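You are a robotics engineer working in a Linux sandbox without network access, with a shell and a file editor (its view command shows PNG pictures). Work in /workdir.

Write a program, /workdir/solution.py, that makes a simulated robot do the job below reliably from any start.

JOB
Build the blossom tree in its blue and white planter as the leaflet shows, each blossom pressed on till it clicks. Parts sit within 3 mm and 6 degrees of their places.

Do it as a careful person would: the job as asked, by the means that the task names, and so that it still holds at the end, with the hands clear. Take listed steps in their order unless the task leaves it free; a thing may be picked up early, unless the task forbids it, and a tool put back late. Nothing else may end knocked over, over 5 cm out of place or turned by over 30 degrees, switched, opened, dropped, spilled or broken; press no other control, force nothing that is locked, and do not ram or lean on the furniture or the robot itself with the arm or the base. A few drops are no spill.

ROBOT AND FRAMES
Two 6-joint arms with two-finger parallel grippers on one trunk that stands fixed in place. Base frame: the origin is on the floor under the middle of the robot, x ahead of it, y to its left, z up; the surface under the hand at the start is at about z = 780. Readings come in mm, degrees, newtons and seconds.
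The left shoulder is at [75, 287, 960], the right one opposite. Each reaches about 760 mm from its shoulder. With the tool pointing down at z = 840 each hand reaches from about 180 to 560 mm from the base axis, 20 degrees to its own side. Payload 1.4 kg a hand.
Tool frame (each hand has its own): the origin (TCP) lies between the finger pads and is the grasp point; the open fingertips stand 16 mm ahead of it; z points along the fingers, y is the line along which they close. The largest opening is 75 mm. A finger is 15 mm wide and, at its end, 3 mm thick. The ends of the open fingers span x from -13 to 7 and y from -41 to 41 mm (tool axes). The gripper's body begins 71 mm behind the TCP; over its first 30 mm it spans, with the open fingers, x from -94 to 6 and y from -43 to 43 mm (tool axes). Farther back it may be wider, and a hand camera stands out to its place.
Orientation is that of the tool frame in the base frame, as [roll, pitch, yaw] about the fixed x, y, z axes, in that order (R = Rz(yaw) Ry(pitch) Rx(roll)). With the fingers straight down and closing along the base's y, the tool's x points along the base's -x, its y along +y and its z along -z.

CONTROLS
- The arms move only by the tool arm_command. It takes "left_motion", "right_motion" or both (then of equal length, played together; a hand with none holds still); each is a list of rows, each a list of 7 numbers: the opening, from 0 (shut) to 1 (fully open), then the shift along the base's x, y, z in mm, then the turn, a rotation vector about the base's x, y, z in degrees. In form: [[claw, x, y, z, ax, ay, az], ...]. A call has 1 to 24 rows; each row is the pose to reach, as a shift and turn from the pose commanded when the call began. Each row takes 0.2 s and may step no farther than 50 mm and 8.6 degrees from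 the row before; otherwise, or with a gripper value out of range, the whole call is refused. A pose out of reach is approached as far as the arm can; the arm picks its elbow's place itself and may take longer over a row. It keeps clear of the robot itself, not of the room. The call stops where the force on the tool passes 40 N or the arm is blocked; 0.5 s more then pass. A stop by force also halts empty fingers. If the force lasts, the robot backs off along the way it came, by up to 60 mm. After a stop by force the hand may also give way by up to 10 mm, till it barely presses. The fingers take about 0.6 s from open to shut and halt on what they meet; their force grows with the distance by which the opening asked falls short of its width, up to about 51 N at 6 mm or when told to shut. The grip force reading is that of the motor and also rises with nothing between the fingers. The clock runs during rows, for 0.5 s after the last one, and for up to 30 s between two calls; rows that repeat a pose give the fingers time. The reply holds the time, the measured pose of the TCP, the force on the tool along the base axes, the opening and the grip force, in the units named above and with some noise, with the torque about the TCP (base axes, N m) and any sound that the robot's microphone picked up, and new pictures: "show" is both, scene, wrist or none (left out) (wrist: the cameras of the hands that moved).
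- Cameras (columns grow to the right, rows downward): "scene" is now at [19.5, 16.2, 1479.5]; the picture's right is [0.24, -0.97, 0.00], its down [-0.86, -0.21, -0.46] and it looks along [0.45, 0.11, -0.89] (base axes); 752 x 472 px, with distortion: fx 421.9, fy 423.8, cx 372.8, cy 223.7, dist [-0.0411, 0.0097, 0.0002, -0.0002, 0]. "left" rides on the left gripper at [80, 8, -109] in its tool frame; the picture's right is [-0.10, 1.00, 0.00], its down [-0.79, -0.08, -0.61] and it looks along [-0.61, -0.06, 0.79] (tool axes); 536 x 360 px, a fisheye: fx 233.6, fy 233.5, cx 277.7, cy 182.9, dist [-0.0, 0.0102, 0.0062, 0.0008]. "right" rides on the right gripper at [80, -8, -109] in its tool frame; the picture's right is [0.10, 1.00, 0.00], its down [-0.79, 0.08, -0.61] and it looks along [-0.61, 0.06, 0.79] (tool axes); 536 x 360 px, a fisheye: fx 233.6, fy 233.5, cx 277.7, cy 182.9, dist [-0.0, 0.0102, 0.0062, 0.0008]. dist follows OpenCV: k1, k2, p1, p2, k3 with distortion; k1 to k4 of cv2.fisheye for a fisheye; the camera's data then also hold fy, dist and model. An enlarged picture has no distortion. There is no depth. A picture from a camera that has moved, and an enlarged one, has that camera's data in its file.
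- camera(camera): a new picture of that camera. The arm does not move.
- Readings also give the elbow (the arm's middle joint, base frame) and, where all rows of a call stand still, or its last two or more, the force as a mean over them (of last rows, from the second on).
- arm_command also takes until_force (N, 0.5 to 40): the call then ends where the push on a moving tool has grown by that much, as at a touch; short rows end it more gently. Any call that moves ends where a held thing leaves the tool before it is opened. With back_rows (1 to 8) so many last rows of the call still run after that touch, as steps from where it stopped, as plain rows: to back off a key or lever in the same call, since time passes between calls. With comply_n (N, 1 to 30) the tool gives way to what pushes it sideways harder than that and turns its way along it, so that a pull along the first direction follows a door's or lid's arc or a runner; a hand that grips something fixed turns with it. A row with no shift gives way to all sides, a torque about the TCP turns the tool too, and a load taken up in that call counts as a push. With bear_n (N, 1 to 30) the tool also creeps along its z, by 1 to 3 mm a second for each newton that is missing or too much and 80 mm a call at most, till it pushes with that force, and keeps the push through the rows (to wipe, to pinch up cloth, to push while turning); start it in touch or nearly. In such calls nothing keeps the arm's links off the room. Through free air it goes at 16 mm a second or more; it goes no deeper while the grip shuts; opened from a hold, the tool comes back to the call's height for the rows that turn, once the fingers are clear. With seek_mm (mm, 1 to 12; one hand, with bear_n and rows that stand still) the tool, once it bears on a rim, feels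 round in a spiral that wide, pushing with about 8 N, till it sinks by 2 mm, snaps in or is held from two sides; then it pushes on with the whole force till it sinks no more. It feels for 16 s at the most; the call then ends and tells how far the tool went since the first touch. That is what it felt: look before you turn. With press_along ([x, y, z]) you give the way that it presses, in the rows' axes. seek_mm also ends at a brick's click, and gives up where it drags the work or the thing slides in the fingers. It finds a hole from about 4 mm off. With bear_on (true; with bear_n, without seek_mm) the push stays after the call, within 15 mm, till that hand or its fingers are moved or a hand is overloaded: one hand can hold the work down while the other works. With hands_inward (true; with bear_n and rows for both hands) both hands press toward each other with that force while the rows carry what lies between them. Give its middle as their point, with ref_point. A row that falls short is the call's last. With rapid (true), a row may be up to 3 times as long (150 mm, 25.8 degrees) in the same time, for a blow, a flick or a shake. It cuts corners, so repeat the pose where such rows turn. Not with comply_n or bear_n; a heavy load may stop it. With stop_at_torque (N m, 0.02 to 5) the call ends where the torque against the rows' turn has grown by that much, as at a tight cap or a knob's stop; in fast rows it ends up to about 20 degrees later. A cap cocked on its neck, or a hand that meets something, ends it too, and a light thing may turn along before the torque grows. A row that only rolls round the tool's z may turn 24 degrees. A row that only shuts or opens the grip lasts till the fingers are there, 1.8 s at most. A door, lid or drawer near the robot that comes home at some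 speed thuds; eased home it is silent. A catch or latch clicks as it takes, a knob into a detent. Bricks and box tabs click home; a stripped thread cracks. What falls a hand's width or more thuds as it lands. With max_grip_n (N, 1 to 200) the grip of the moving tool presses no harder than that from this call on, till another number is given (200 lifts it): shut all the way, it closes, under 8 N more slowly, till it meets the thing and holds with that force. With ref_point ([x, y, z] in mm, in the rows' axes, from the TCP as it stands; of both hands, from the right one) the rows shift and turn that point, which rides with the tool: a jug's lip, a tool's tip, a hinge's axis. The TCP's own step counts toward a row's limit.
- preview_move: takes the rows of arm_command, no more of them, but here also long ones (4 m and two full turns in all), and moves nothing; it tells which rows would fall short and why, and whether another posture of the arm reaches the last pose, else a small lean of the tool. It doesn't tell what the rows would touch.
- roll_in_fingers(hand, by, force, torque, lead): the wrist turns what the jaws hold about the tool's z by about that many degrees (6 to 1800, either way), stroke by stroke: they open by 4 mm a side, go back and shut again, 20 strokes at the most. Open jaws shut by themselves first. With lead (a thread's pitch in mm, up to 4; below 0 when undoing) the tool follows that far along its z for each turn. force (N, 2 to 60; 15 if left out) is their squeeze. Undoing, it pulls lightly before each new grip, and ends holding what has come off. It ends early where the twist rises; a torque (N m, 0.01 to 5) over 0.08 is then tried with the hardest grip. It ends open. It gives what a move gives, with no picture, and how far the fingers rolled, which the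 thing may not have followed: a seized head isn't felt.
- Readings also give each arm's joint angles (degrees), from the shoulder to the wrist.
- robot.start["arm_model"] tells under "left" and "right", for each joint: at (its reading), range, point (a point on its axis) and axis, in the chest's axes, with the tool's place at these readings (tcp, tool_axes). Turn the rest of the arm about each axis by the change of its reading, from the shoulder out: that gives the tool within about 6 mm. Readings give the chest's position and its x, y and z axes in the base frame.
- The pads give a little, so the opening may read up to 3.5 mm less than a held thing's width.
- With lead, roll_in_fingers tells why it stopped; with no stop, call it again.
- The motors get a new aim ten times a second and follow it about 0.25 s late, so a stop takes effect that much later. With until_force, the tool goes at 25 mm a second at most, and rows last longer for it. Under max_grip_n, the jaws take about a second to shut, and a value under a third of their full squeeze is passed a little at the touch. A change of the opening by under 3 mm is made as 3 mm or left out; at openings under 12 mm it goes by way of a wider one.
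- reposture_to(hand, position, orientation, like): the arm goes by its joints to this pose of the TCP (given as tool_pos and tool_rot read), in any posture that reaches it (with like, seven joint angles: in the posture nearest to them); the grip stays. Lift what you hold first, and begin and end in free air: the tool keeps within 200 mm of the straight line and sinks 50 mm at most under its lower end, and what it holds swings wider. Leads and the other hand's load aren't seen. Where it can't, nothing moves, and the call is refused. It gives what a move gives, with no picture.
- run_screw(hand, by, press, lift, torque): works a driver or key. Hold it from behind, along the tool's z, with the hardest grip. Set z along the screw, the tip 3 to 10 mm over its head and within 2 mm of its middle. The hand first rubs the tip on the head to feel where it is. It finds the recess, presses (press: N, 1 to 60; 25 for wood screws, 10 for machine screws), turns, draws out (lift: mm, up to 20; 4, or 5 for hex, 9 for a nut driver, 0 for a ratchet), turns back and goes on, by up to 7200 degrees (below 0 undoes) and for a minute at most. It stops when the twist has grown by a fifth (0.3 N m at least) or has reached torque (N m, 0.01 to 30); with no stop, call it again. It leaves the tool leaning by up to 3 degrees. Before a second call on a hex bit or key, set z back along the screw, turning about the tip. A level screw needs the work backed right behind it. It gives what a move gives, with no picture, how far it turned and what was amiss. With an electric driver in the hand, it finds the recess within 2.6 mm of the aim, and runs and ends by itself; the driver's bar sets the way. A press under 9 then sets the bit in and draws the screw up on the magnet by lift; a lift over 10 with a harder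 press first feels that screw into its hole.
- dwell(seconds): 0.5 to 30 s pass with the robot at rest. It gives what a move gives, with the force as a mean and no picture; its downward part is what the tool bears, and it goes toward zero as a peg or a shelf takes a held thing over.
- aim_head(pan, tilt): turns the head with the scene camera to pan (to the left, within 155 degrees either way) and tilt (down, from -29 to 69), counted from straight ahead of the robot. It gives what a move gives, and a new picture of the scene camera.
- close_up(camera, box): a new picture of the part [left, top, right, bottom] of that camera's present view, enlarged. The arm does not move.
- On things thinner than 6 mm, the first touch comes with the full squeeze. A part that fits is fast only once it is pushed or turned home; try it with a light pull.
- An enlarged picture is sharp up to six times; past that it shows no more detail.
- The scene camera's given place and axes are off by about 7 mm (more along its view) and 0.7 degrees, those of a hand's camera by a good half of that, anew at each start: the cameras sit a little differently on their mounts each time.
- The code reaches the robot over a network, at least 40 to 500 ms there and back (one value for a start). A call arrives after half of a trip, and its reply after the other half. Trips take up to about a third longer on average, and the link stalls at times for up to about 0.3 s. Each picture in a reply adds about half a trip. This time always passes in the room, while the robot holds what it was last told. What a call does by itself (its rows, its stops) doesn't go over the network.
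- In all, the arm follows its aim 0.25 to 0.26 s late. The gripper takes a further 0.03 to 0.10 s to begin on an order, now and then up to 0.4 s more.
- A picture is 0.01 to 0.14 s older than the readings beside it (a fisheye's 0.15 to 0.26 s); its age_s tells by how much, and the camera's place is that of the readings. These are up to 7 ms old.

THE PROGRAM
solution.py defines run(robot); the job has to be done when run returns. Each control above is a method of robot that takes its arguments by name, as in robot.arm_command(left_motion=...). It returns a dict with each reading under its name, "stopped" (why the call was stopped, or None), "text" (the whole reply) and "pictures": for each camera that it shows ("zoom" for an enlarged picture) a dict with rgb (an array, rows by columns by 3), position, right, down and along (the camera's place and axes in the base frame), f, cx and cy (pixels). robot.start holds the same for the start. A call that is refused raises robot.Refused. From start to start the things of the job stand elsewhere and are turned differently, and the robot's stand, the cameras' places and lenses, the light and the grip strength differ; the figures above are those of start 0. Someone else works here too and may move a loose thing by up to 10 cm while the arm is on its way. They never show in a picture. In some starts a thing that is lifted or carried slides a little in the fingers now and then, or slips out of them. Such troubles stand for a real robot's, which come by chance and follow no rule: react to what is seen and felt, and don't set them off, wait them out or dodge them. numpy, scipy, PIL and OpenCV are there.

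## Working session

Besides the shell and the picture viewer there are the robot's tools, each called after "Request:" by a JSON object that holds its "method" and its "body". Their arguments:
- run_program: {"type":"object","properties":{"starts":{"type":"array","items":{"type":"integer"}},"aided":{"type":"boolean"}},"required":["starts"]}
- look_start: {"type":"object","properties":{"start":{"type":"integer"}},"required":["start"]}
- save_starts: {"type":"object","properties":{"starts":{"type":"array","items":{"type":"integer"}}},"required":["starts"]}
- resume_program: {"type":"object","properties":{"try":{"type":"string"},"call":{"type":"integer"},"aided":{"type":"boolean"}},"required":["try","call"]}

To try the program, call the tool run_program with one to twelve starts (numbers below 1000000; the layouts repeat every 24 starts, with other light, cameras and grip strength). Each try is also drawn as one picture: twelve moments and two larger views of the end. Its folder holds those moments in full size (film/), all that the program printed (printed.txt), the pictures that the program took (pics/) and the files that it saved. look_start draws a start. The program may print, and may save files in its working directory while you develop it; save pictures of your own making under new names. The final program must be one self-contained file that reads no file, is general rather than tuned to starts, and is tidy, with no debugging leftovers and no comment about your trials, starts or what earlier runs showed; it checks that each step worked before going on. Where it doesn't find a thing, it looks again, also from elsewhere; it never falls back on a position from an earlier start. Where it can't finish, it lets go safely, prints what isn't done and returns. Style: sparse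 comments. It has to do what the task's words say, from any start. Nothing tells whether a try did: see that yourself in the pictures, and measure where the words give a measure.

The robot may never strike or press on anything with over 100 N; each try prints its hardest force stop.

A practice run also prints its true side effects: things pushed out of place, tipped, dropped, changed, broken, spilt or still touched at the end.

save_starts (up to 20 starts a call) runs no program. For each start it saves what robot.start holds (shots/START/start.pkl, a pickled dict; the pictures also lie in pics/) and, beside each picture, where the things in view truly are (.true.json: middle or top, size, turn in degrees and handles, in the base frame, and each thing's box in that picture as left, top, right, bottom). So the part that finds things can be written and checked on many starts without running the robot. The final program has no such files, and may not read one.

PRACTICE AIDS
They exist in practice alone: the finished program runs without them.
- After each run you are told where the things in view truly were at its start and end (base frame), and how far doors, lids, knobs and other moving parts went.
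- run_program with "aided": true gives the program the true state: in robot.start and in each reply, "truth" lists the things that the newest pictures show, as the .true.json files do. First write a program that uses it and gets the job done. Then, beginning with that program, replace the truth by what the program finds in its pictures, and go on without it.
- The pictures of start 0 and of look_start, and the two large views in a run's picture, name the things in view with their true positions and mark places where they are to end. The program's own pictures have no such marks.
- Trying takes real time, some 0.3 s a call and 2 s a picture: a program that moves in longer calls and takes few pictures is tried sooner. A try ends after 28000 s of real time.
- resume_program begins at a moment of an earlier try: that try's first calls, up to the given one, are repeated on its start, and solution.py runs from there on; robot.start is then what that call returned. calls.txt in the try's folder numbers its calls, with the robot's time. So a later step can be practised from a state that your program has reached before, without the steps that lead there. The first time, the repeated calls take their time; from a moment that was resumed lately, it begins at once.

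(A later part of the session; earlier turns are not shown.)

```bash
cd /workdir/dev; sed -n 331,640p src/i_job*
```

```text
class Step:
    """One part to be fitted: the parts that would do, their right seats, and seats that allow a new grip."""

    def __init__(self, name, parts, base, at, yaws=(0,), spare=()):
        self.name, self.parts, self.base = name, parts, base
        self.goals = [Seat(base, frame(about(UP, yaw), at)) for yaw in yaws]
        self.stops = [Seat(base, frame(about(UP, yaw), place), STOP_COST) for place in spare for yaw in (0, 90, 180, 270)]
        self.tries, self.part = 0, None

    def holds(self, part, slack=1.0):
        """Whether the part sits in one of the right seats."""
        if part.parent is not self.base:
            return False
        off = np.array([gap(part.local, goal.local) for goal in self.goals])
        turned = tilt_of(part.local) if part.shape is BLOSSOM else norm(off[:, 3:]).min()
        return norm(off[0, :3]) < 2.8 * slack and turned < 7 * slack


STOP_COST = 2.0
TRIES = 10


class Job(Worker):
    def __init__(self, robot):
        super().__init__(robot)
        self.planter, self.rack = Body(shape=PLANTER, name='planter'), Body(shape=RACK, name='rack')
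        plate, trunk, envelope, long, short = (Body(shape=shape, name=name) for shape, name in (
            (PLATE, 'moss plate'), (TRUNK, 'trunk'), (ENVELOPE, 'envelope'), (LONG, 'long branch'), (SHORT, 'short branch')))
        self.racked = [trunk, envelope, long, short]
        self.blossoms = [Body(shape=BLOSSOM, name='blossom') for _ in range(6)]
        foot, sockets = HOLE + (SOIL + MOSS + 1.3) * UP, [at + UP for at in SOCKETS]
        self.steps = [
            Step(plate.name, [plate], self.planter, SOIL * UP),
            Step(trunk.name, [trunk], self.planter, foot, spare=[foot]),
            Step(envelope.name, [envelope], self.planter, SLOT + (SOIL + MOSS - DEPTH[ENVELOPE]) * UP, (0, 180)),
            Step(long.name, [long], trunk, sockets[0], spare=sockets),
            Step(short.name, [short], trunk, sockets[1], spare=sockets[1:])]
        pins = [(long, LONG_PINS[1]), (short, SHORT_PINS[1]), (long, LONG_PINS[0]), (short, SHORT_PINS[0]),
                (trunk, TRUNK_PINS[0]), (trunk, TRUNK_PINS[1])]
        self.steps += [Step(f'blossom on the {base.name}', self.blossoms, base, at + 0.3 * UP, range(0, 360, 72))
                       for base, at in pins]
        self.stand = Body(shape=STAND, name='leaflet')
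        self.miss(self.stand, self.planter, plate, *self.racked, *self.blossoms)

    def wake(self):
        """Parks the hands and checks their cameras against their fingers."""
        for hand in self.rig.hands:
            self.rig.swing(hand, hand.q - (0, 14, 0, 0, 0, 0), PARK)
            self.rig.anchor(hand)
            self.rig.look([hand.camera], hand.pose[:3, 3], 65, hand.fingers)

    def rack_seat(self, part):
        return Seat(self.rack, shift(*ON_RACK[part.shape], RACK_TOP))

    def place_rack(self, trunk, camera):
        """The rack, and what else should stand in it, from the trunk that does."""
        pose = frame(about(UP, yaw_of(trunk.pose)), (*trunk.pose[:2, 3], TABLE + RACK_TOP))
        self.finder.settle(self.rack, pose @ inv(self.rack_seat(trunk).local))
        for part in self.racked:
            self.finder.seat(part, self.rack_seat(part))
        self.rig.things += [thing for thing in [self.rack] + self.racked if thing not in self.rig.things]
        self.found(self.rig.look([camera], apply(self.rack.pose, (10, 0, 60)), 140, self.racked))

    def found(self, support):
        self.lost = [thing for thing in self.lost if support.get(thing, 0) < GOOD]

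    def seats_near(self, thing):
        """The seats in which a lost thing may well be."""
        things = self.rig.things
        seats = [seat for step in self.steps if thing in step.parts and not self.occupant(step, thing)
                 for seat in step.goals[:1] + step.stops]
        seats += [self.rack_seat(thing)] if thing in self.racked else []
        return [seat for seat in seats if thing in things and seat.parent in things and norm((seat.pose - thing.pose)[:2, 3]) < 50]

    def sight(self, camera, whole):
        """Looks for the lost things in a camera's view: in the seats near them, then lying anywhere."""
        finder = self.finder
        for thing in list(self.lost):
            if thing in self.lost and (finder.recognise(thing, self.seats_near(thing), camera) or finder.locate(thing, camera, whole)):
                self.lost.remove(thing)
                say('FOUND', thing.name, compare(self.rig, [thing]))
                if thing.shape is TRUNK and self.rack not in self.rig.things and not thing.parent and tilt_of(thing.pose) < 15:
                    self.place_rack(thing, camera)

    def review(self, root):
        """With the hands clear, looks where the planter or the rack is and what is still on it."""
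        for hand in self.rig.hands:
            self.park(hand)
        support = self.finder.track(root, self.rig.head)
        self.found(support)
        self.miss(*(thing for thing in support if support[thing] < POOR))
        say('REVIEW', root.name, [t.name for t in self.lost], *[f'\n   {s.part.name} {gap(s.part.local, s.goals[0].local)}' for s in self.steps if s.part])

    def search(self):
        """Finds lost things again: in a hand, moved with their base, or wherever the head can see."""
        rig = self.rig
        for hand in rig.hands:
            self.park(hand)
        for hand in rig.hands:
            if (part := hand.held) in self.lost:
                try:
                    self.watch(hand, hand.pose[:3, 3], 1.5 * part.shape.radius + 30, part)
                    self.lost.remove(part)
                except Trouble:
                    self.set_down(hand)
                    self.park(hand)
        for root in (self.planter, self.rack):
            if root in rig.things and any(thing.rides_on(root) for thing in self.lost):
                self.review(root)
        for lookout in LOOKOUTS:
            if self.lost:
                self.sight(rig.head, rig.aim_head(*lookout))
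        if rig.gaze != LOOKOUTS[0]:
            rig.aim_head(*LOOKOUTS[0])

    def scout(self, thing):
        """Looks with the hands' cameras for what the head does not find."""
        places = [t.middle[:2] for t in (thing, self.planter, self.rack) if t in self.rig.things] + [(420, -200), (420, 200)]
        for place in places:
            for hand, q in itertools.islice(self.planner.vantages(place), 2):
                with contextlib.suppress(Trouble):
                    self.park(self.rig.other(hand))
                    self.travel(hand, q)
                    self.sight(hand.camera, self.rig.glance(hand.camera))
                if thing not in self.lost:
                    return
        raise Trouble(f'the {thing.name} is nowhere to be seen')

    def occupant(self, step, but=None):
        return next((part for part in step.parts if part not in (but, *self.lost) and step.holds(part, 2.5)), None)

    def done(self, step):
        return step.part in self.clicked or step.part not in (None, *self.lost) and step.holds(step.part, 1.7)

    def available(self, step):
        return [part for part in step.parts if part not in self.lost + self.clicked]

    def table_stops(self, part, places):
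        rests = ways_to_lie(part.shape) if part.shape is not BLOSSOM else ways_to_lie(BLOSSOM)[:1]
        rests = [(rest, 0.5) for rest in rests if part.shape is not PLATE] + [(np.eye(4), 0)] * (part.shape in (PLATE, ENVELOPE, BLOSSOM))
        if part.shape is BLOSSOM and tilt_of(part.pose) > 120:
            rests += [(frame(about(Y, -90), (0, 0, height)), height / 10) for height in (35, 45, 55, 65)]
        return [Seat(None, frame(about(UP, yaw), (*place, TABLE)) @ moved(rest, -apply(rest, part.shape.middle) * (1, 1, 0)), STOP_COST + cost)
                for place in places for rest, cost in rests for yaw in range(0, 360, 30)]

    def choose(self, step):
        """The part to take for the step, and the plan for it."""
        loose = self.available(step)
        loose = [part for part in loose if isinstance(part.parent, Tool) or part.parent is step.base] or loose
        best = None
        for by_stops, leeway in ((False, 0), (True, 0), (True, 60)):
            if best and (best[1].cost < 4.5 or leeway):
                break
            self.planner.leeway = leeway
            for part in loose:
                places = self.clearings[:5] + [part.middle[:2]] * (part.parent is None)
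                plan = self.planner.choose(part, step.goals, step.stops + self.table_stops(part, places) if by_stops else ())
                if plan and (best is None or plan.cost < best[1].cost):
                    best = part, plan
        if best is None:
            for hand in self.rig.hands:
                if hand.held:
                    self.set_down(hand)
            raise Trouble(f'there is no way to grip the {step.parts[0].name}')
        return best

    def hemmed_in(self):
        """The loose blossoms that will be hard to take once the tree stands."""
        things, ghosts = self.rig.things, {self.planter: self.planter}
        loose = [blossom for blossom in self.blossoms if blossom in things and blossom.parent is None]
        for step in self.steps:
            ghosts[step if len(step.parts) > 1 else step.parts[0]] = Body(step.goals[0].local, ghosts[step.base], step.parts[0].shape)
        self.rig.things = things + list(ghosts.values())
        ease = [self.planner.ease(blossom) for blossom in loose]
        self.rig.things = things
        return [blossom for blossom, cost in zip(loose, ease) if cost > 0.9 and self.planner.ease(blossom) < cost - 0.4]

    def put_aside(self, part):
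        others = self.planner.obstacles(part)
        places = [seat for seat in self.table_stops(part, self.clearings[:5]) if self.planner.has_room(part, seat, others)]
        plan = places and self.planner.choose(part, places)
        holder = next((hand for hand in self.rig.hands if hand.held is part), None)
        say('ASIDE', part.middle, plan and (plan.hand.side, round(plan.cost, 1)))
        if plan:
            if not holder:
                self.take(part, plan)
            self.lay(plan.hand, plan.seat)
        elif holder:
            self.set_down(holder)

    def pinch_plan(self, step):
        return step.base.shape is not TRUNK and self.planner.pinch(step.goals[0])

    def press_forces(self, step):
        return (6, 10, 15, 21, 28) if step.base.shape is TRUNK else (5, 8, 11, 15, 20)

    def bring(self, step):
        """Carries a part to the step's seat, or to a stop on the way where it can be gripped anew."""
        rig, (part, plan) = self.rig, self.choose(step)
        hand, seat, rig.snapped = plan.hand, plan.seat, False
        say('PLAN', part.name, hand.side, round(plan.cost, 1), round(plan.grip.width, 1), plan.grip.pose[:3, 3], plan.grip.pose[:3, 2], 'goal' if seat in step.goals else 'STOP')
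        if hand.held is not part:
            self.take(part, plan)
        if seat.parent is None:
            return self.lay(hand, seat)
        try:
            self.insert(hand, seat)
            if part.shape is BLOSSOM:
                self.press(hand, (2.5,) if self.pinch_plan(step) else self.press_forces(step))
        except Trouble:
            if not (rig.snapped and part.shape is BLOSSOM):
                raise
        self.release(hand, seat)

    def click(self, step, blossom):
        """Presses home a blossom that sits loose on its pin."""
        seat = Seat(step.base, blossom.local)
        if step.tries < TRIES - 3 and (plan := self.pinch_plan(step)):
            self.pinch(blossom, plan)
        elif plan := self.planner.choose(blossom, [seat]):
            self.grip(blossom, plan)
            with contextlib.suppress(Trouble):
                self.press(plan.hand, self.press_forces(step))
            self.release(plan.hand, seat)
        if blossom not in self.clicked:
            raise Trouble(f'the {step.name} does not click')

    def advance(self, step):
        """Brings the step one move nearer to its end."""
        rig, step.part = self.rig, None
        for hand in rig.hands:
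            if hand.held not in (None, *step.parts):
                return self.put_aside(hand.held)
        part = self.occupant(step)
        if step.base in self.lost or not (part or self.available(step)):
            return self.scout(next((thing for thing in self.lost if thing in (step.base, *step.parts)), step.parts[0]))
        if part and part.shape is not BLOSSOM and not step.holds(part):
            self.jolt(part, 2)
            self.review(self.planter)
        if part and part.shape is BLOSSOM:
            self.note_click(part)
            if part not in self.clicked:
                self.click(step, part)
            self.belief.assume(part, step.base, frame(about(UP, yaw_of(part.local)), step.goals[0].local[:3, 3]), [0.3, 0.3, 0.3, 1, 1, 5])
            step.part = part
        elif part and step.holds(part):
            step.part = part
        else:
            self.bring(step)

    def attempt(self, action, *arguments):
        """Finds what was lost, then acts; after a trouble the hands get clear and will shun that pose."""
        mark(self)
        self.aimed = None
        try:
            if self.lost:
                self.search()
            action(*arguments)
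        except Trouble as trouble:
            say('TROUBLE', trouble)
            self.planner.failures += [self.aimed] if self.aimed else []
            for hand in self.rig.hands:
                with contextlib.suppress(Trouble):
                    self.withdraw(hand)

    def undone(self):
        return [step for step in self.steps if not self.done(step)]

    def build(self):
        """Does the first undone step over and over, and reviews the tree whenever it seems complete."""
        while self.undone():
            step = self.undone()[0]
            if step.tries == TRIES:
                return
            if step is self.steps[1] and not step.tries:
                for blossom in self.hemmed_in():
                    self.attempt(self.put_aside, blossom)
            step.tries += 1
            self.attempt(self.advance, step)
            if not self.undone():
                self.attempt(self.review, self.planter)

    def finish(self):
        """Puts down whatever is still held and parks the hands."""
        for hand in self.rig.hands:
            with contextlib.suppress(Trouble):
                if hand.held:
                    self.set_down(hand)
                self.park(hand)


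def run(robot):
    job = Job(robot)
    with contextlib.suppress(Trouble):
        job.wake()
    job.build()
    job.finish()
    undone = [step.name for step in job.undone()]
    print('Not done: ' + ', '.join(undone) if undone else 'The blossom tree is built.')
```

```bash
cd /workdir/dev; cat src/d_arm* src/f_rig*
```

```text
# ---------------------------------------------------------------- arm geometry

JOINTS = [0, 1, 3, 4, 5, 6]


class Arm:
    """Kinematics of one arm. Postures and poses may come in stacks."""

    def __init__(self, start, side):
        model = start['arm_model'][side]
        chest = frame(np.array(start['chest axes'], float).T, start['chest position'])
        self.at = np.array(model['at'])[JOINTS]
        self.low, self.high = np.array(model['range'])[JOINTS].T
        self.points = apply(chest, np.array(model['point'])[JOINTS])
        self.axes = unit(np.array(model['axis'])[JOINTS] @ chest[:3, :3].T)
        self.home = frame(turn(turn_of(chest[:3, :3] @ np.array(model['tool_axes']).T)), apply(chest, model['tcp']))

    def links(self, q):
        """How each link has moved from the model's posture."""
        R = about(self.axes, q - self.at)
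        T = frame(R, self.points - rotate(R, self.points))
        for i in range(1, 6):
            T[..., i, :, :] = T[..., i - 1, :, :] @ T[..., i, :, :]
        return T

    def tool(self, q):
        return self.links(q)[..., 5, :, :] @ self.home

    def pivots(self, q):
        T = self.links(q)
        return rotate(T[..., :3, :3], self.points) + T[..., :3, 3]

    def twists(self, q, point):
        """Shift of the point (mm) and turn (radians) for a degree of each joint."""
        axes = np.radians(rotate(self.links(q)[:, :3, :3], self.axes))
        return np.vstack([np.cross(axes, point - self.pivots(q)).T, axes.T])

    def solve(self, pose):
        """The elbow-up posture for a tool pose; nan where it is too far."""
        p, a = self.points, self.axes
        side = a[1]
        wrist = p[5] + a[5] * dot(p[4] - p[5], a[5])
        motion = pose @ inv(self.home)
        target = rotate(motion[..., :3, :3], wrist) + motion[..., :3, 3] - p[0]
        swing = angle_about(a[0], wrist - p[0], target)
        back = about(a[0], -swing)
        R = back @ motion[..., :3, :3]
        pointing = R @ a[5]
        lean = np.degrees(np.arcsin(np.clip(pointing @ side, -1, 1)) - np.arcsin(a[5] @ side))
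        lean = lean * np.sign(np.cross(a[4], a[5]) @ side)
        pitch = angle_about(side, about(a[4], lean) @ a[5], pointing)
        roll = angle_about(a[5], side, about(a[4], -lean) @ about(side, -pitch) @ R @ side)
        reach = rotate(back, target) + p[0] - about(side, pitch) @ (wrist - p[3]) - p[1]
        upper, fore = p[2] - p[1], p[3] - p[2]
        cosine = (norm(reach) ** 2 - upper @ upper - fore @ fore) / (2 * norm(upper) * norm(fore))
        elbow = np.degrees(np.arccos(np.clip(cosine, -1, 1))) - angle_about(side, upper, fore)
        shoulder = angle_about(side, upper + about(side, elbow) @ fore, reach)
        q = wrap(self.at + np.stack([swing, shoulder, elbow, pitch - shoulder - elbow, lean, roll], -1))
        return np.where(np.abs(cosine)[..., None] < 1, q, np.nan)

    def room(self, q):
        """Degrees left to the nearest joint limit; the elbow counts as at its limit when nearly straight."""
        low = np.maximum(self.low, [-180, -180, 16, -180, 15, -180])
        high = np.minimum(self.high, [180, 180, 180, 180, 165, 180])
        return np.nan_to_num(np.minimum(q - low, high - q), nan=-99).min(-1)


# ---------------------------------------------------------------- hands, cameras and plain moves

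OPEN = 75.0
POOR = 0.4
LEADS = np.array([[-0.5, 0.26, -0.43, -0.72, -0.74, -0.67], [0.5, 0.23, 0.75, 0.57, 0.74, 0.62]])
LEADS_BY_LEVER = np.array([[0, -4.4, -2.5, -4.2, 0, 0], [0, 2.2, 0, 4.7, 0, 0]])
RUN_UP = vec(0.7, 1.4, 1.5, 1.8, 1.8, 1.5)
STIFFNESS = vec(80, 80, 80, 10, 10, 10)
PARK = vec(-20, -20, 100, 50, 90, 0)


class Trouble(Exception):
    """A step did not work."""


def paced(start, end, rows):
    """Evenly eased steps from start (left out) to end."""
    part = (1 - np.cos(np.pi * np.arange(1, rows + 1) / rows)) / 2
    return start + part[:, None] * (end - start)


class Camera(Body):
    """A camera on its mount; lens is its whole picture, for aiming enlargements."""

    def __init__(self, name, picture, parent, mount_as_read):
        super().__init__(inv(mount_as_read) @ camera_pose(picture), parent, name=name)
        self.nominal, self.mount_as_read = self.local, mount_as_read
        self.lens = self.view(picture)

    def view(self, picture):
        return View(picture, self, self.mount_as_read @ self.nominal)


class Hand:
    def __init__(self, start, side, belief):
        self.side, self.belief, self.arm = side, belief, Arm(start, side)
        self.tool = belief.add(Tool(self.arm), [1.5] * 6 + [Tool.SLACK] * 6)
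        self.fingers = [Body(parent=self.tool, shape=shape, name='finger') for shape in FINGERS]
        self.palm = Body(parent=self.tool, shape=PALM)
        self.limbs = [Body(shape=Shape(30.0, plain=limb((*a, 48), (*b, 48))))
                      for a, b in zip(self.arm.points[1:4], self.arm.points[2:5])]
        self.held = self.camera = None
        self.read(start)
        self.camera = Camera(side, start['pictures'][side], self.tool, self.arm.tool(self.q))
        belief.add(self.camera, [3, 3, 3, 0.3, 0.3, 0.3])
        self.aim, self.opening = self.q, self.width
        self.sense, self.learnt, self.trust = np.zeros(6), np.zeros((2, 6)), np.zeros((2, 6))

    def read(self, reply):
        """Takes in the readings; the finer tool position sharpens the rounded joint angles."""
        q = np.array(reply[self.side + '_joint angles'])[JOINTS]
        place = self.arm.tool(q)[:3, 3]
        rows = self.arm.twists(q, place)[:3]
        self.q = q + rows.T @ np.linalg.solve(rows @ rows.T + 1.5 * np.eye(3), reply[self.side + '_tool_pos'] - place)
        self.width = reply[self.side + '_gripper_width']
        self.force = np.array(reply[self.side + '_wrist_force'])
        self.belief.drive(self.tool, self.q)
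        for finger, sign in zip(self.fingers, (1, -1)):
            finger.local = shift(0, sign * self.width / 2, 0)
        for body, link in zip(self.limbs, self.arm.links(self.q)[1:]):
            body.local = link
        if self.camera:
            self.camera.mount_as_read = self.arm.tool(self.q)

    @property
    def pose(self):
        return self.tool.pose

    @property
    def bodies(self):
        return self.fingers + [self.palm] + self.limbs

    def posture(self, pose):
        """The readings at which the tool truly has this pose."""
        return self.arm.solve(pose) - self.tool.offset

    def reached(self, q):
        return self.arm.tool(q + self.tool.offset)

    def levers(self, q, point):
        """Torque (N m) on each joint for a newton along each base axis at the point."""
        return np.degrees(self.arm.twists(q, point)[:3].T) / 1000

    def lead(self, q, sense):
        """How far the aim must lie ahead of each joint, for friction and weight, as it runs in the sense or rests."""
        lever = np.abs(self.levers(q, apply(self.arm.tool(q), (-30, 0, -100)))[:, 2])
        back, forth = LEADS + LEADS_BY_LEVER * lever + self.learnt
        return (back + forth) / 2 + sense * (forth - back) / 2

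    def learn(self, goal):
        """Corrects the leads by how far the joints ended from the goal of a steady run."""
        used = (self.sense > 0).astype(int), np.arange(6)
        self.learnt[used] -= 0.45 * np.clip(self.q - goal, -1.2, 1.2) / (1 + self.trust[used])
        self.trust[used] = np.minimum(self.trust[used] + 0.5, 1)

    def burden(self, goal, point):
        """The weight at the point that would keep the joints as far from the goal as they are."""
        give = np.degrees(self.levers(self.q, point)[:, 2] / STIFFNESS)
        return (goal - self.q) @ give / (give @ give)


class Rig:
    """The robot, the belief and the known things around."""

    def __init__(self, robot):
        self.robot, self.belief, self.things = robot, Belief(), []
        self.snapped, self.gaze = False, None
        start = robot.start
        self.hands = [Hand(start, side, self.belief) for side in ('left', 'right')]
        neck = camera_pose(start['pictures']['scene'])
        self.head = Camera('scene', start['pictures']['scene'], Body(neck), neck)
        self.belief.add(self.head, [6, 6, 8, 0.6, 0.6, 0.6])

    @property
    def scene(self):
        return self.things + [body for hand in self.hands for body in hand.bodies]

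    def other(self, hand):
        return self.hands[hand is self.hands[0]]

    def call(self, name, **arguments):
        try:
            reply = getattr(self.robot, name)(**arguments)
        except self.robot.Refused as refusal:
            raise Trouble(f'{name} was refused: {refusal}') from None
        self.snapped |= 'snap' in str(reply.get('heard'))
        if 'left_tool_pos' in reply:
            for hand in self.hands:
                hand.read(reply)
        return reply

    def aim_head(self, pan, tilt):
        picture = self.call('aim_head', pan=pan, tilt=tilt)['pictures']['scene']
        self.head.parent.local = self.head.mount_as_read = camera_pose(picture)
        self.belief.loosen(self.head, [0.5, 0.5, 0.5, 0.1, 0.1, 0.1])
        self.head.lens, self.gaze = self.head.view(picture), (pan, tilt)
        return self.head.lens

    def glance(self, camera):
        return camera.view(self.call('camera', camera=camera.name)['pictures'][camera.name])

    def zoom(self, camera, point, radius):
        """An enlarged picture of a ball around the point, or None where that is out of view."""
        lens = camera.lens
        uv = lens.project(point)
        if not lens.inside(uv, 5):
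            return None
        half = np.clip(lens.f[1] * np.arctan(radius / norm(point - lens.pose[:3, 3])), lens.size[1] / 12, 165)
        half = half * (np.ones(2) if lens.fisheye else lens.size / lens.size[1])
        uv = np.clip(uv, half, lens.size - half)
        reply = self.call('close_up', camera=camera.name, box=np.r_[uv - half, uv + half].round(1).tolist())
        return camera.view(reply['pictures']['zoom'])

    def look(self, cameras, point, radius, things):
        views = [view for view in (self.zoom(camera, point, radius) for camera in cameras) if view]
        return self.belief.fit(views, things, self.scene)

    def play(self, hand, aims, **options):
        """Sends the arm's aim through these postures, in steps that a row allows."""
        path = [hand.aim]
        for aim in aims:
            probes = hand.arm.tool(np.linspace(path[-1], aim, 9))
            steps = 8 * gap(probes[1:], probes[:-1])
            count = int(max(norm(steps[:, :3]).max() / 44, norm(steps[:, 3:]).max() / 7.5)) + 1
            path.extend(np.linspace(path[-1], aim, count + 1)[1:])
        for first in range(1, len(path), 24):
            part = np.array(path[first:first + 24])
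            rows = np.c_[np.full(len(part), hand.opening / OPEN), gap(hand.arm.tool(part), hand.arm.tool(hand.aim))]
            reply = self.call('arm_command', **{hand.side + '_motion': rows.round(4).tolist()}, **options)
            hand.aim = part[-1]
            if reply['stopped'] or 'out of reach' in reply['text']:
                hand.aim, hand.sense = hand.q, np.zeros(6)
                raise Trouble(f'the {hand.side} arm stopped: {reply["stopped"] or "out of reach"}')

    def anchor(self, hand):
        """Sets the arm's aim anew, in free air."""
        pose = hand.arm.tool(hand.q)
        self.call('reposture_to', hand=hand.side, position=pose[:3, 3].tolist(), like=np.insert(hand.q, 2, 0).tolist(),
                  orientation=Rotation.from_matrix(pose[:3, :3]).as_euler('xyz', degrees=True).tolist())
        hand.aim, hand.sense = hand.arm.solve(pose), np.zeros(6)

    def follow(self, hand, path):
        """Moves through postures, each joint's aim leading it."""
        if not np.isfinite(path).all():
            raise Trouble(f'the {hand.side} arm cannot reach that far')
        kept = np.exp(-np.abs(path[-1] - hand.q).max() / 15)
        hand.learnt, hand.trust = hand.learnt * (0.25 + 0.75 * kept), hand.trust * kept
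        senses, moving = [], np.abs(path - hand.q).max(0) > 0.05
        for step in np.diff(np.vstack([hand.q, path]), axis=0):
            hand.sense = np.where(np.abs(step) > 0.01, np.sign(step), hand.sense)
            senses.append(hand.sense * moving)
        aims = path + hand.lead(path[-1], np.array(senses))
        self.play(hand, [*aims, aims[-1], aims[-1], path[-1] + hand.lead(path[-1], 0)])

    def swing(self, hand, *postures, pace=35):
        """Moves by the joints through the postures, at about pace mm a row."""
        path = [hand.q]
        for q in postures:
            step = gap(hand.arm.tool(q), hand.arm.tool(path[-1]))
            length = max(norm(step[:3]), 6 * norm(step[3:]), 5 * np.abs(q - path[-1]).max())
            path.extend(paced(path[-1], q, int(1.3 * length / pace) + 3))
        self.follow(hand, np.array(path[1:]))

    def slide(self, hand, pose, pace=12):
        """Moves the tool along a straight line."""
        start, step = hand.pose, gap(pose, hand.pose)
        steps = paced(0, step, int(1.3 * max(norm(step[:3]), 6 * norm(step[3:])) / pace) + 3)
        self.follow(hand, hand.posture(frame(turn(steps[:, 3:]) @ start[:3, :3], start[:3, 3] + steps[:, :3])))

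    def approach(self, hand, pose, point, away):
        """Comes to the pose from about the point's shift away, so that every joint ends a steady run, as it can be repeated."""
        goal = hand.posture(pose)
        if not np.isfinite(goal).all():
            raise Trouble(f'the {hand.side} arm cannot reach that far')
        runs = np.stack(np.meshgrid(*[[-1.7, -1, 1, 1.7]] * 6), -1).reshape(-1, 6) * RUN_UP
        shifts = runs @ hand.arm.twists(goal, point)[:3].T
        along = shifts @ unit(away)
        cost = 3 * norm(shifts - along[:, None] * unit(away)) + np.abs(along - norm(away)) + norm(runs)
        run = runs[np.argmin(cost + 30 * (runs[:, 1] > 0) + 2 * (runs * hand.sense > 0).sum(1))]
        back = paced(hand.q, goal + run, int(np.abs((goal + run - hand.q) / RUN_UP).max() / 1.5) + 3)
        self.follow(hand, np.vstack([back, back[-1:], np.linspace(goal + run, goal, 8)[1:]]))
        hand.learn(goal)

    def push(self, hand, point, force):
        """Pushes with the force at the point, from where the arm stands."""
        strained = np.degrees(hand.levers(hand.q, point) @ force / STIFFNESS)
        hand.sense, share = np.sign(strained), vec(0.4, 0.7, 1, 1, 1)[:, None]
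        self.play(hand, hand.q + share * strained + hand.lead(hand.q, 0.7 * share * np.clip(strained, -1, 1)))

    def relax(self, hand):
        self.play(hand, [hand.q + hand.lead(hand.q, 0)] * 2)

    def jaws(self, hand, opening, **options):
        hand.opening = float(np.clip(opening, 0, OPEN))
        self.play(hand, [hand.aim] * 3, **options)
```

```bash
cd /workdir/dev; cat src/h_find* src/e_belief*
```

```text
# ---------------------------------------------------------------- finding things

GOOD = 0.62
LOOKOUTS = [(10, 60), (40, 57), (-25, 57), (5, 69)]
ON_RACK = {TRUNK: (-20, 55), ENVELOPE: (100, 55), LONG: (-30, -45), SHORT: (35, -45)}
BLOB_AREA = {PLANTER: (1200, 14000), PLATE: (1500, 16000), TRUNK: (500, 7000), ENVELOPE: (200, 2200),
             LONG: (150, 2200), SHORT: (150, 2000), BLOSSOM: (90, 3000)}


@functools.cache
def ways_to_lie(shape):
    """Poses in which the part rests on a level at z = 0, other than upright."""
    if shape is PLANTER:
        return []
    if shape is BLOSSOM:
        turns = [about(Y, -55), about(Y, 180)]
    else:
        i = np.arange(1500) + 0.5
        down = about(UP, 137.5 * i) @ X * np.sqrt(1 - (1 - i / 750) ** 2)[:, None] + (1 - i / 750)[:, None] * UP
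        height = ((shape.points - shape.skin.mean(0)) @ down.T).max(0)
        lowest = height <= np.where(down @ down.T > 0.9, height, np.inf).min(1)
        down = down[lowest & (down[:, 2] > -0.9) & (height < 2.5 * height.min() + 8)]
        turns = [about(unit(np.cross(d, -UP)), np.degrees(np.arccos(-d[2]))) for d in down]
    return [frame(R, (0, 0, -(shape.points @ R[2]).min())) for R in turns]


def cover(view, bodies):
    mask = np.zeros(view.rgb.shape[:2], np.uint8)
    for body in bodies:
        local = apply(inv(view.pose) @ body.pose, body.shape.points)
        for piece in np.split(local, body.shape.first[1:-1]):
            if piece[:, 2].min() > 15:
                cv2.fillConvexPoly(mask, cv2.convexHull(view.pixels(piece).round().astype(np.int32)), 1)
    return cv2.dilate(mask, np.ones((5, 5), np.uint8)) > 0


def best_fit(view, thing, pose, scene, reach, maps):
    """Slides the thing on its level, up to reach mm from the pose, to where it suits the picture best."""
    trial = Body(pose, shape=thing.shape)
    middle = trial.middle
    miss, score = find_shift(view, [trial], scene, reach * view.scale(middle), maps)
    return score, moved(pose, view.on_level(view.project(middle) + miss, middle[2]) - middle)


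class Finder:
    def __init__(self, rig):
        self.rig, self.belief = rig, rig.belief

    def spots(self, view, thing):
        """Rays' points on the work area with the thing's colour that no known thing explains."""
        shape, rig = thing.shape, self.rig
        colour = shape.colours[0]
        known = [t for t in rig.scene if not t.rides_on(thing) and (t.shape.colours[0] in (colour, 'white', 'black') or not t.name)]
        mask = ((likeness(view.rgb, colour) > 0.4) & ~cover(view, known)).astype(np.uint8)
        count, labels = cv2.connectedComponents(cv2.dilate(mask, np.ones((3, 3), np.uint8)))
        found = []
        for label in range(1, count):
            uv = np.argwhere((labels == label) & (mask > 0))[:, ::-1]
            point = view.on_level(uv.mean(0), TABLE + (70 if shape is TRUNK else 20))
            area, (least, most) = len(uv) / view.scale(point) ** 2, BLOB_AREA[shape]
            if least < area < most and 130 < point[0] < 720 and abs(point[1]) < 620:
                found.append(point)
        return found

    def guesses(self, view, thing, point, rests, step):
        """Scores and poses of the thing near the point, best first."""
        shape, maps, found = thing.shape, {}, []
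        scene = [body for hand in self.rig.hands for body in hand.bodies]
        for rest in rests:
            round_about = shape is BLOSSOM and abs(rest[2, 2]) > 0.9
            for yaw in np.arange(0, 72 if round_about else 360, step):
                pose = spin(yaw) @ rest
                middle = apply(pose, shape.middle)
                pose = moved(pose, view.on_level(view.project(point), middle[2]) - middle)
                found.append(best_fit(view, thing, pose, scene, 12 + 0.4 * shape.radius, maps))
        return sorted(found, key=lambda item: -item[0])

    def settle(self, thing, pose):
        """Puts the thing into the belief afresh, resting at about this pose."""
        upright = tilt_of(pose) < 1
        height = 0.3 if upright and thing.shape in (PLANTER, PLATE, RACK) else 4
        lean = 0.3 if upright and thing.shape in (PLANTER, PLATE, RACK, BLOSSOM) else 2 if upright else 10
        thing.parent, thing.local = None, pose
        self.belief.add(thing, [12, 12, height, lean, lean, 8])

    def identify(self, view, thing, point, rests):
        saved, trials = self.belief.save(), []
        guesses = self.guesses(view, thing, point, rests, 12)
        for pose in [pose for score, pose in guesses[:4] if score > max(0.2, 0.8 * guesses[0][0])]:
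            self.settle(thing, pose)
            support = self.belief.fit([view], [thing], self.rig.scene).get(thing, 0)
            if support >= GOOD:
                trials.append((support + find_shift(view, [thing], self.rig.scene, 1)[1], self.belief.save()))
            self.belief.restore(saved)
        if trials:
            self.belief.restore(max(trials, key=lambda trial: trial[0])[1])
        return bool(trials)

    def turn_planter(self, view, planter):
        """The rim looks the same both ways round; the dark hole tells which end is which."""
        marks = HOLE + SOIL * UP + box((-3, -3, 0), (3, 3, 0))
        light = [view.sample(view.project(apply(planter.pose @ spin(a), marks))[None]).mean() for a in (0, 180)]
        if light[1] < light[0]:
            self.settle(planter, planter.pose @ spin(180))
            self.belief.fit([view], [planter], self.rig.scene)
        return min(light) < 0.9 * max(light)

    def level_under(self, view, point, thing):
        """The height of the planter or rack where the ray through the point meets one, else that of the table."""
        eye, level = view.pose[:3, 3], TABLE
        for other in self.rig.things:
            if other.shape in (PLANTER, PLATE, RACK) and not other.rides_on(thing):
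                back = inv(other.pose)
                t = other.shape.hits(apply(back, eye), unit(point - eye)[None] @ back[:3, :3].T).min()
                level = max(level, eye[2] + t * unit(point - eye)[2])
        return level

    def locate(self, thing, camera, whole):
        """Looks for a thing in a camera's whole picture, enlarging each likely spot."""
        rig, shape, spots = self.rig, thing.shape, []
        if shape is STAND:
            return self.locate_stand(thing, whole)
        if thing.slot is None:
            self.belief.add(thing, [1] * 6)
        for point in self.spots(whole, thing):
            rests = [shift(0, 0, TABLE + RACK_TOP)] if shape in ON_RACK else []
            for level in {TABLE, self.level_under(whole, point, thing)} if thing in rig.things else [TABLE]:
                lying = [moved(rest, (level + 2) * UP) for rest in ways_to_lie(shape)]
                rests += lying + [shift(0, 0, level + BOARD_TOP / 2 * (shape is BLOSSOM))] * (shape not in ON_RACK)
            score = self.guesses(whole, thing, point, rests, 24)[0][0]
            spots.append((score - (thing in rig.things) * norm(point - thing.middle) / 1500, point, rests))
        for _, point, rests in sorted(spots, key=lambda spot: -spot[0])[:4]:
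            view = rig.zoom(camera, point, 1.2 * shape.radius + 25)
            if view and self.identify(view, thing, point, rests) and (shape is not PLANTER or self.turn_planter(view, thing)):
                if thing not in rig.things:
                    rig.things.append(thing)
                return True
        return False

    def track(self, root, camera):
        """Follows the planter or the rack, with all that is on it, to where it was moved. Gives each part's support."""
        rig, start, maps, found = self.rig, root.local, {}, []
        group = [thing for thing in rig.things if thing.rides_on(root) and thing.shape is not RACK]
        view = group and rig.zoom(camera, root.middle, root.shape.radius + 110)
        if not view:
            return {}
        for yaw in range(-30, 31, 6):
            root.local = start @ spin(yaw)
            middle = np.mean([thing.middle for thing in group], 0)
            miss, score = find_shift(view, group, rig.scene, 125 * view.scale(middle), maps)
            found.append((score, moved(root.local, view.on_level(view.project(middle) + miss, middle[2]) - middle)))
        root.local = start
        saved = self.belief.save()
        self.settle(root, max(found, key=lambda item: item[0])[1])
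        support = rig.look([camera], np.mean([thing.middle for thing in group], 0), root.shape.radius + 30, group)
        best = max(support.values(), default=0)
        if best < GOOD:
            self.belief.restore(saved)
            return dict.fromkeys(group, 0)
        return support | {root: best}

    def recognise(self, thing, seats, camera):
        """Looks whether the thing sits in one of the seats."""
        rig, saved, trials = self.rig, self.belief.save(), []
        for place in {tuple(seat.pose[:3, 3].round()) for seat in seats}:
            view = rig.zoom(camera, vec(*place) + thing.shape.middle * UP, thing.shape.radius + 40)
            for seat in [seat for seat in seats if view and norm(seat.pose[:3, 3] - place) < 1]:
                self.seat(thing, seat)
                support = self.belief.fit([view], [t for t in rig.things if t.rides_on(thing.root)], rig.scene)
                trials.append((support.get(thing, 0), self.belief.save()))
                self.belief.restore(saved)
        support, state = max(trials, key=lambda trial: trial[0], default=(0, saved))
        self.belief.restore(state if support >= GOOD else saved)
        return support >= GOOD

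    def seat(self, thing, seat):
        thing.parent, thing.local = seat.parent, seat.local
        self.belief.add(thing, [1, 1, 2, 3, 3, 3])

    def locate_stand(self, stand, view):
        """The leaflet's stand, from the outline of its sheet."""
        maps = {}

        def best_of(poses, reach):
            return max((best_fit(view, stand, pose, self.rig.scene, reach, maps) for pose in poses), key=lambda f: f[0])

        _, pose = best_of([frame(about(UP, yaw), (x, y, TABLE)) for yaw in (-96, -90, -84)
                           for x in range(280, 581, 60) for y in range(-660, -399, 65)], 50)
        score, stand.local = best_of(pose @ spin(np.arange(-6, 7, 2)), 35)
        if score > 0.22:
            self.rig.things.append(stand)
        return score > 0.22


# ---------------------------------------------------------------- the belief

class Tool(Body):
    """A hand's true tool frame: the read posture plus each joint's fixed offset and its changing slack."""

    SLACK = 0.35

    def __init__(self, arm):
        super().__init__()
        self.arm, self.read, self.errors = arm, arm.at, np.zeros(12)

    @property
    def offset(self):
        return self.errors[:6] + self.errors[6:]

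    def twists(self, point):
        return np.tile(self.arm.twists(self.read + self.offset, point), 2)

    def correct(self, error):
        self.errors = self.errors + error
        self.local = self.arm.tool(self.read + self.offset)


class Belief:
    """A Kalman filter over the poses of bodies. Spreads are in mm and degrees."""

    def __init__(self):
        self.bodies, self.cov = [], np.zeros((0, 0))

    def add(self, body, spread, axes=np.eye(3)):
        """Takes the body in, or forgets what was known of it."""
        if body.slot is None:
            body.slot = slice(len(self.cov), len(self.cov) + len(spread))
            self.cov = np.pad(self.cov, (0, len(spread)))
            self.bodies.append(body)
        self.cov[body.slot] = self.cov[:, body.slot] = 0
        self.loosen(body, spread, axes)
        return body

    def loosen(self, body, spread, axes=np.eye(3)):
        noise = np.diag(np.asarray(spread, float))
        if not isinstance(body, Tool):
            noise = np.kron(np.eye(2), body.pose[:3, :3].T @ axes) @ noise
        self.cov[body.slot, body.slot] += noise @ noise.T

    def drive(self, tool, posture):
        """Moves a tool to a new reading; a joint's slack is forgotten as that joint travels."""
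        travel = np.abs(posture - tool.read)
        keep = np.r_[np.ones(6), np.exp(-travel / 25 - 0.12 * ramp(travel, 0.05, 1.0))]
        self.cov[tool.slot] *= keep[:, None]
        self.cov[:, tool.slot] *= keep
        self.loosen(tool, tool.SLACK * np.sqrt(1 - keep ** 2))
        tool.read = posture
        tool.correct(tool.errors * (keep - 1))

    def sensitivity(self, body, point):
        out = np.zeros((6, len(self.cov)))
        while body is not None:
            if body.slot is not None:
                out[:, body.slot] = body.twists(point)
            body = body.parent
        return out

    def between(self, body, other, point):
        return self.sensitivity(body, point) - self.sensitivity(other, point)

    def doubt(self, body, other, point):
        """Covariance of the point on the body as seen from the other body."""
        rows = self.between(body, other, point)[:3]
        return rows @ self.cov @ rows.T

    def attach(self, body, parent):
        """Lets the body ride on another parent from now on."""
        pose, change = body.pose, np.eye(len(self.cov))
        change[body.slot] = np.linalg.solve(body.twists(pose[:3, 3]), self.between(body, parent, pose[:3, 3]))
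        self.cov = change @ self.cov @ change.T
        body.parent, body.local = parent, pose if parent is None else inv(parent.pose) @ pose

    def correct(self, error):
        for body in self.bodies:
            body.correct(error[body.slot])

    def observe(self, rows, miss, spread):
        gain = self.cov @ rows.T @ np.linalg.inv(rows @ self.cov @ rows.T + np.diag(np.square(spread)))
        self.cov = self.cov - gain @ rows @ self.cov
        self.correct(gain @ miss)

    def assume(self, body, other, pose, spread):
        """Takes as known that the body has about this pose in the other's frame, within spreads along its axes."""
        base = np.eye(4) if other is None else other.pose
        local = np.kron(np.diag([1, np.degrees(1)]), base[:3, :3].T)
        rows = local @ self.between(body, other, body.pose[:3, 3])
        self.observe(rows, gap(pose, inv(base) @ body.pose), spread)

    def save(self):
        return self.cov.copy(), [dict(vars(body)) for body in self.bodies]

    def restore(self, saved):
        self.cov = saved[0].copy()
        for body, state in zip(self.bodies, saved[1]):
            vars(body).update(state)

    def align(self, view, group, scene):
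        """Brings a doubtful group of things near its place in the picture."""
        point = np.mean([thing.middle for thing in group], 0)
        rows = view.slopes(point).T @ self.between(group[0], view, point)[:3]
        doubt, scale = np.sqrt(np.linalg.eigvalsh(rows @ self.cov @ rows.T)[-1]), view.scale(point)
        if doubt > 1.2 * scale:
            miss, score = find_shift(view, group, scene, min(3.5 * doubt, 45 * scale))
            if score > 0.2:
                self.observe(rows, miss, [max(1.5 * scale, 1.5)] * 2)

    def refine(self, pairs, scene):
        total, cov = np.zeros(len(self.cov)), self.cov
        for reach, width in ((6, 3), (3.5, 1.5), (2, 0.7), (1.5, 0.4)):
            edges = [e for e in (Edges(view, thing, scene, reach) for view, thing in pairs) if e.count >= 8]
            for _ in range(3):
                matrix, vector = np.zeros_like(cov), np.zeros_like(total)
                for e in edges:
                    rows = self.between(e.thing, e.view, e.thing.middle)
                    a, b = e.evidence(width)
                    matrix += rows.T @ a @ rows
                    vector += rows.T @ b
                cov = np.linalg.solve(np.eye(len(cov)) + self.cov @ matrix, self.cov)
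                step = cov @ (vector + matrix @ total) - total
                self.correct(step)
                total += step
        self.cov = (cov + cov.T) / 2
        return {(e.view, e.thing): e.support() for e in edges}

    def fit(self, views, things, scene):
        """Fits the belief to the pictures. Gives each visible thing's best support; poor fits change nothing."""
        pairs = [(view, thing) for view in views for thing in things if len(outline(view, thing, scene)[0]) >= 6]
        saved, result = self.save(), {thing: 0.0 for _, thing in pairs}
        while pairs:
            for view, root in dict.fromkeys((view, thing.root) for view, thing in pairs):
                self.align(view, [t for v, t in pairs if v is view and t.root is root], scene)
            support = self.refine(pairs, scene)
            pairs = [pair for pair in support if support[pair] >= POOR]
            if len(pairs) == len(support):
                for view, thing in pairs:
                    result[thing] = max(result[thing], support[view, thing])
                break
            self.restore(saved)
        return result
```

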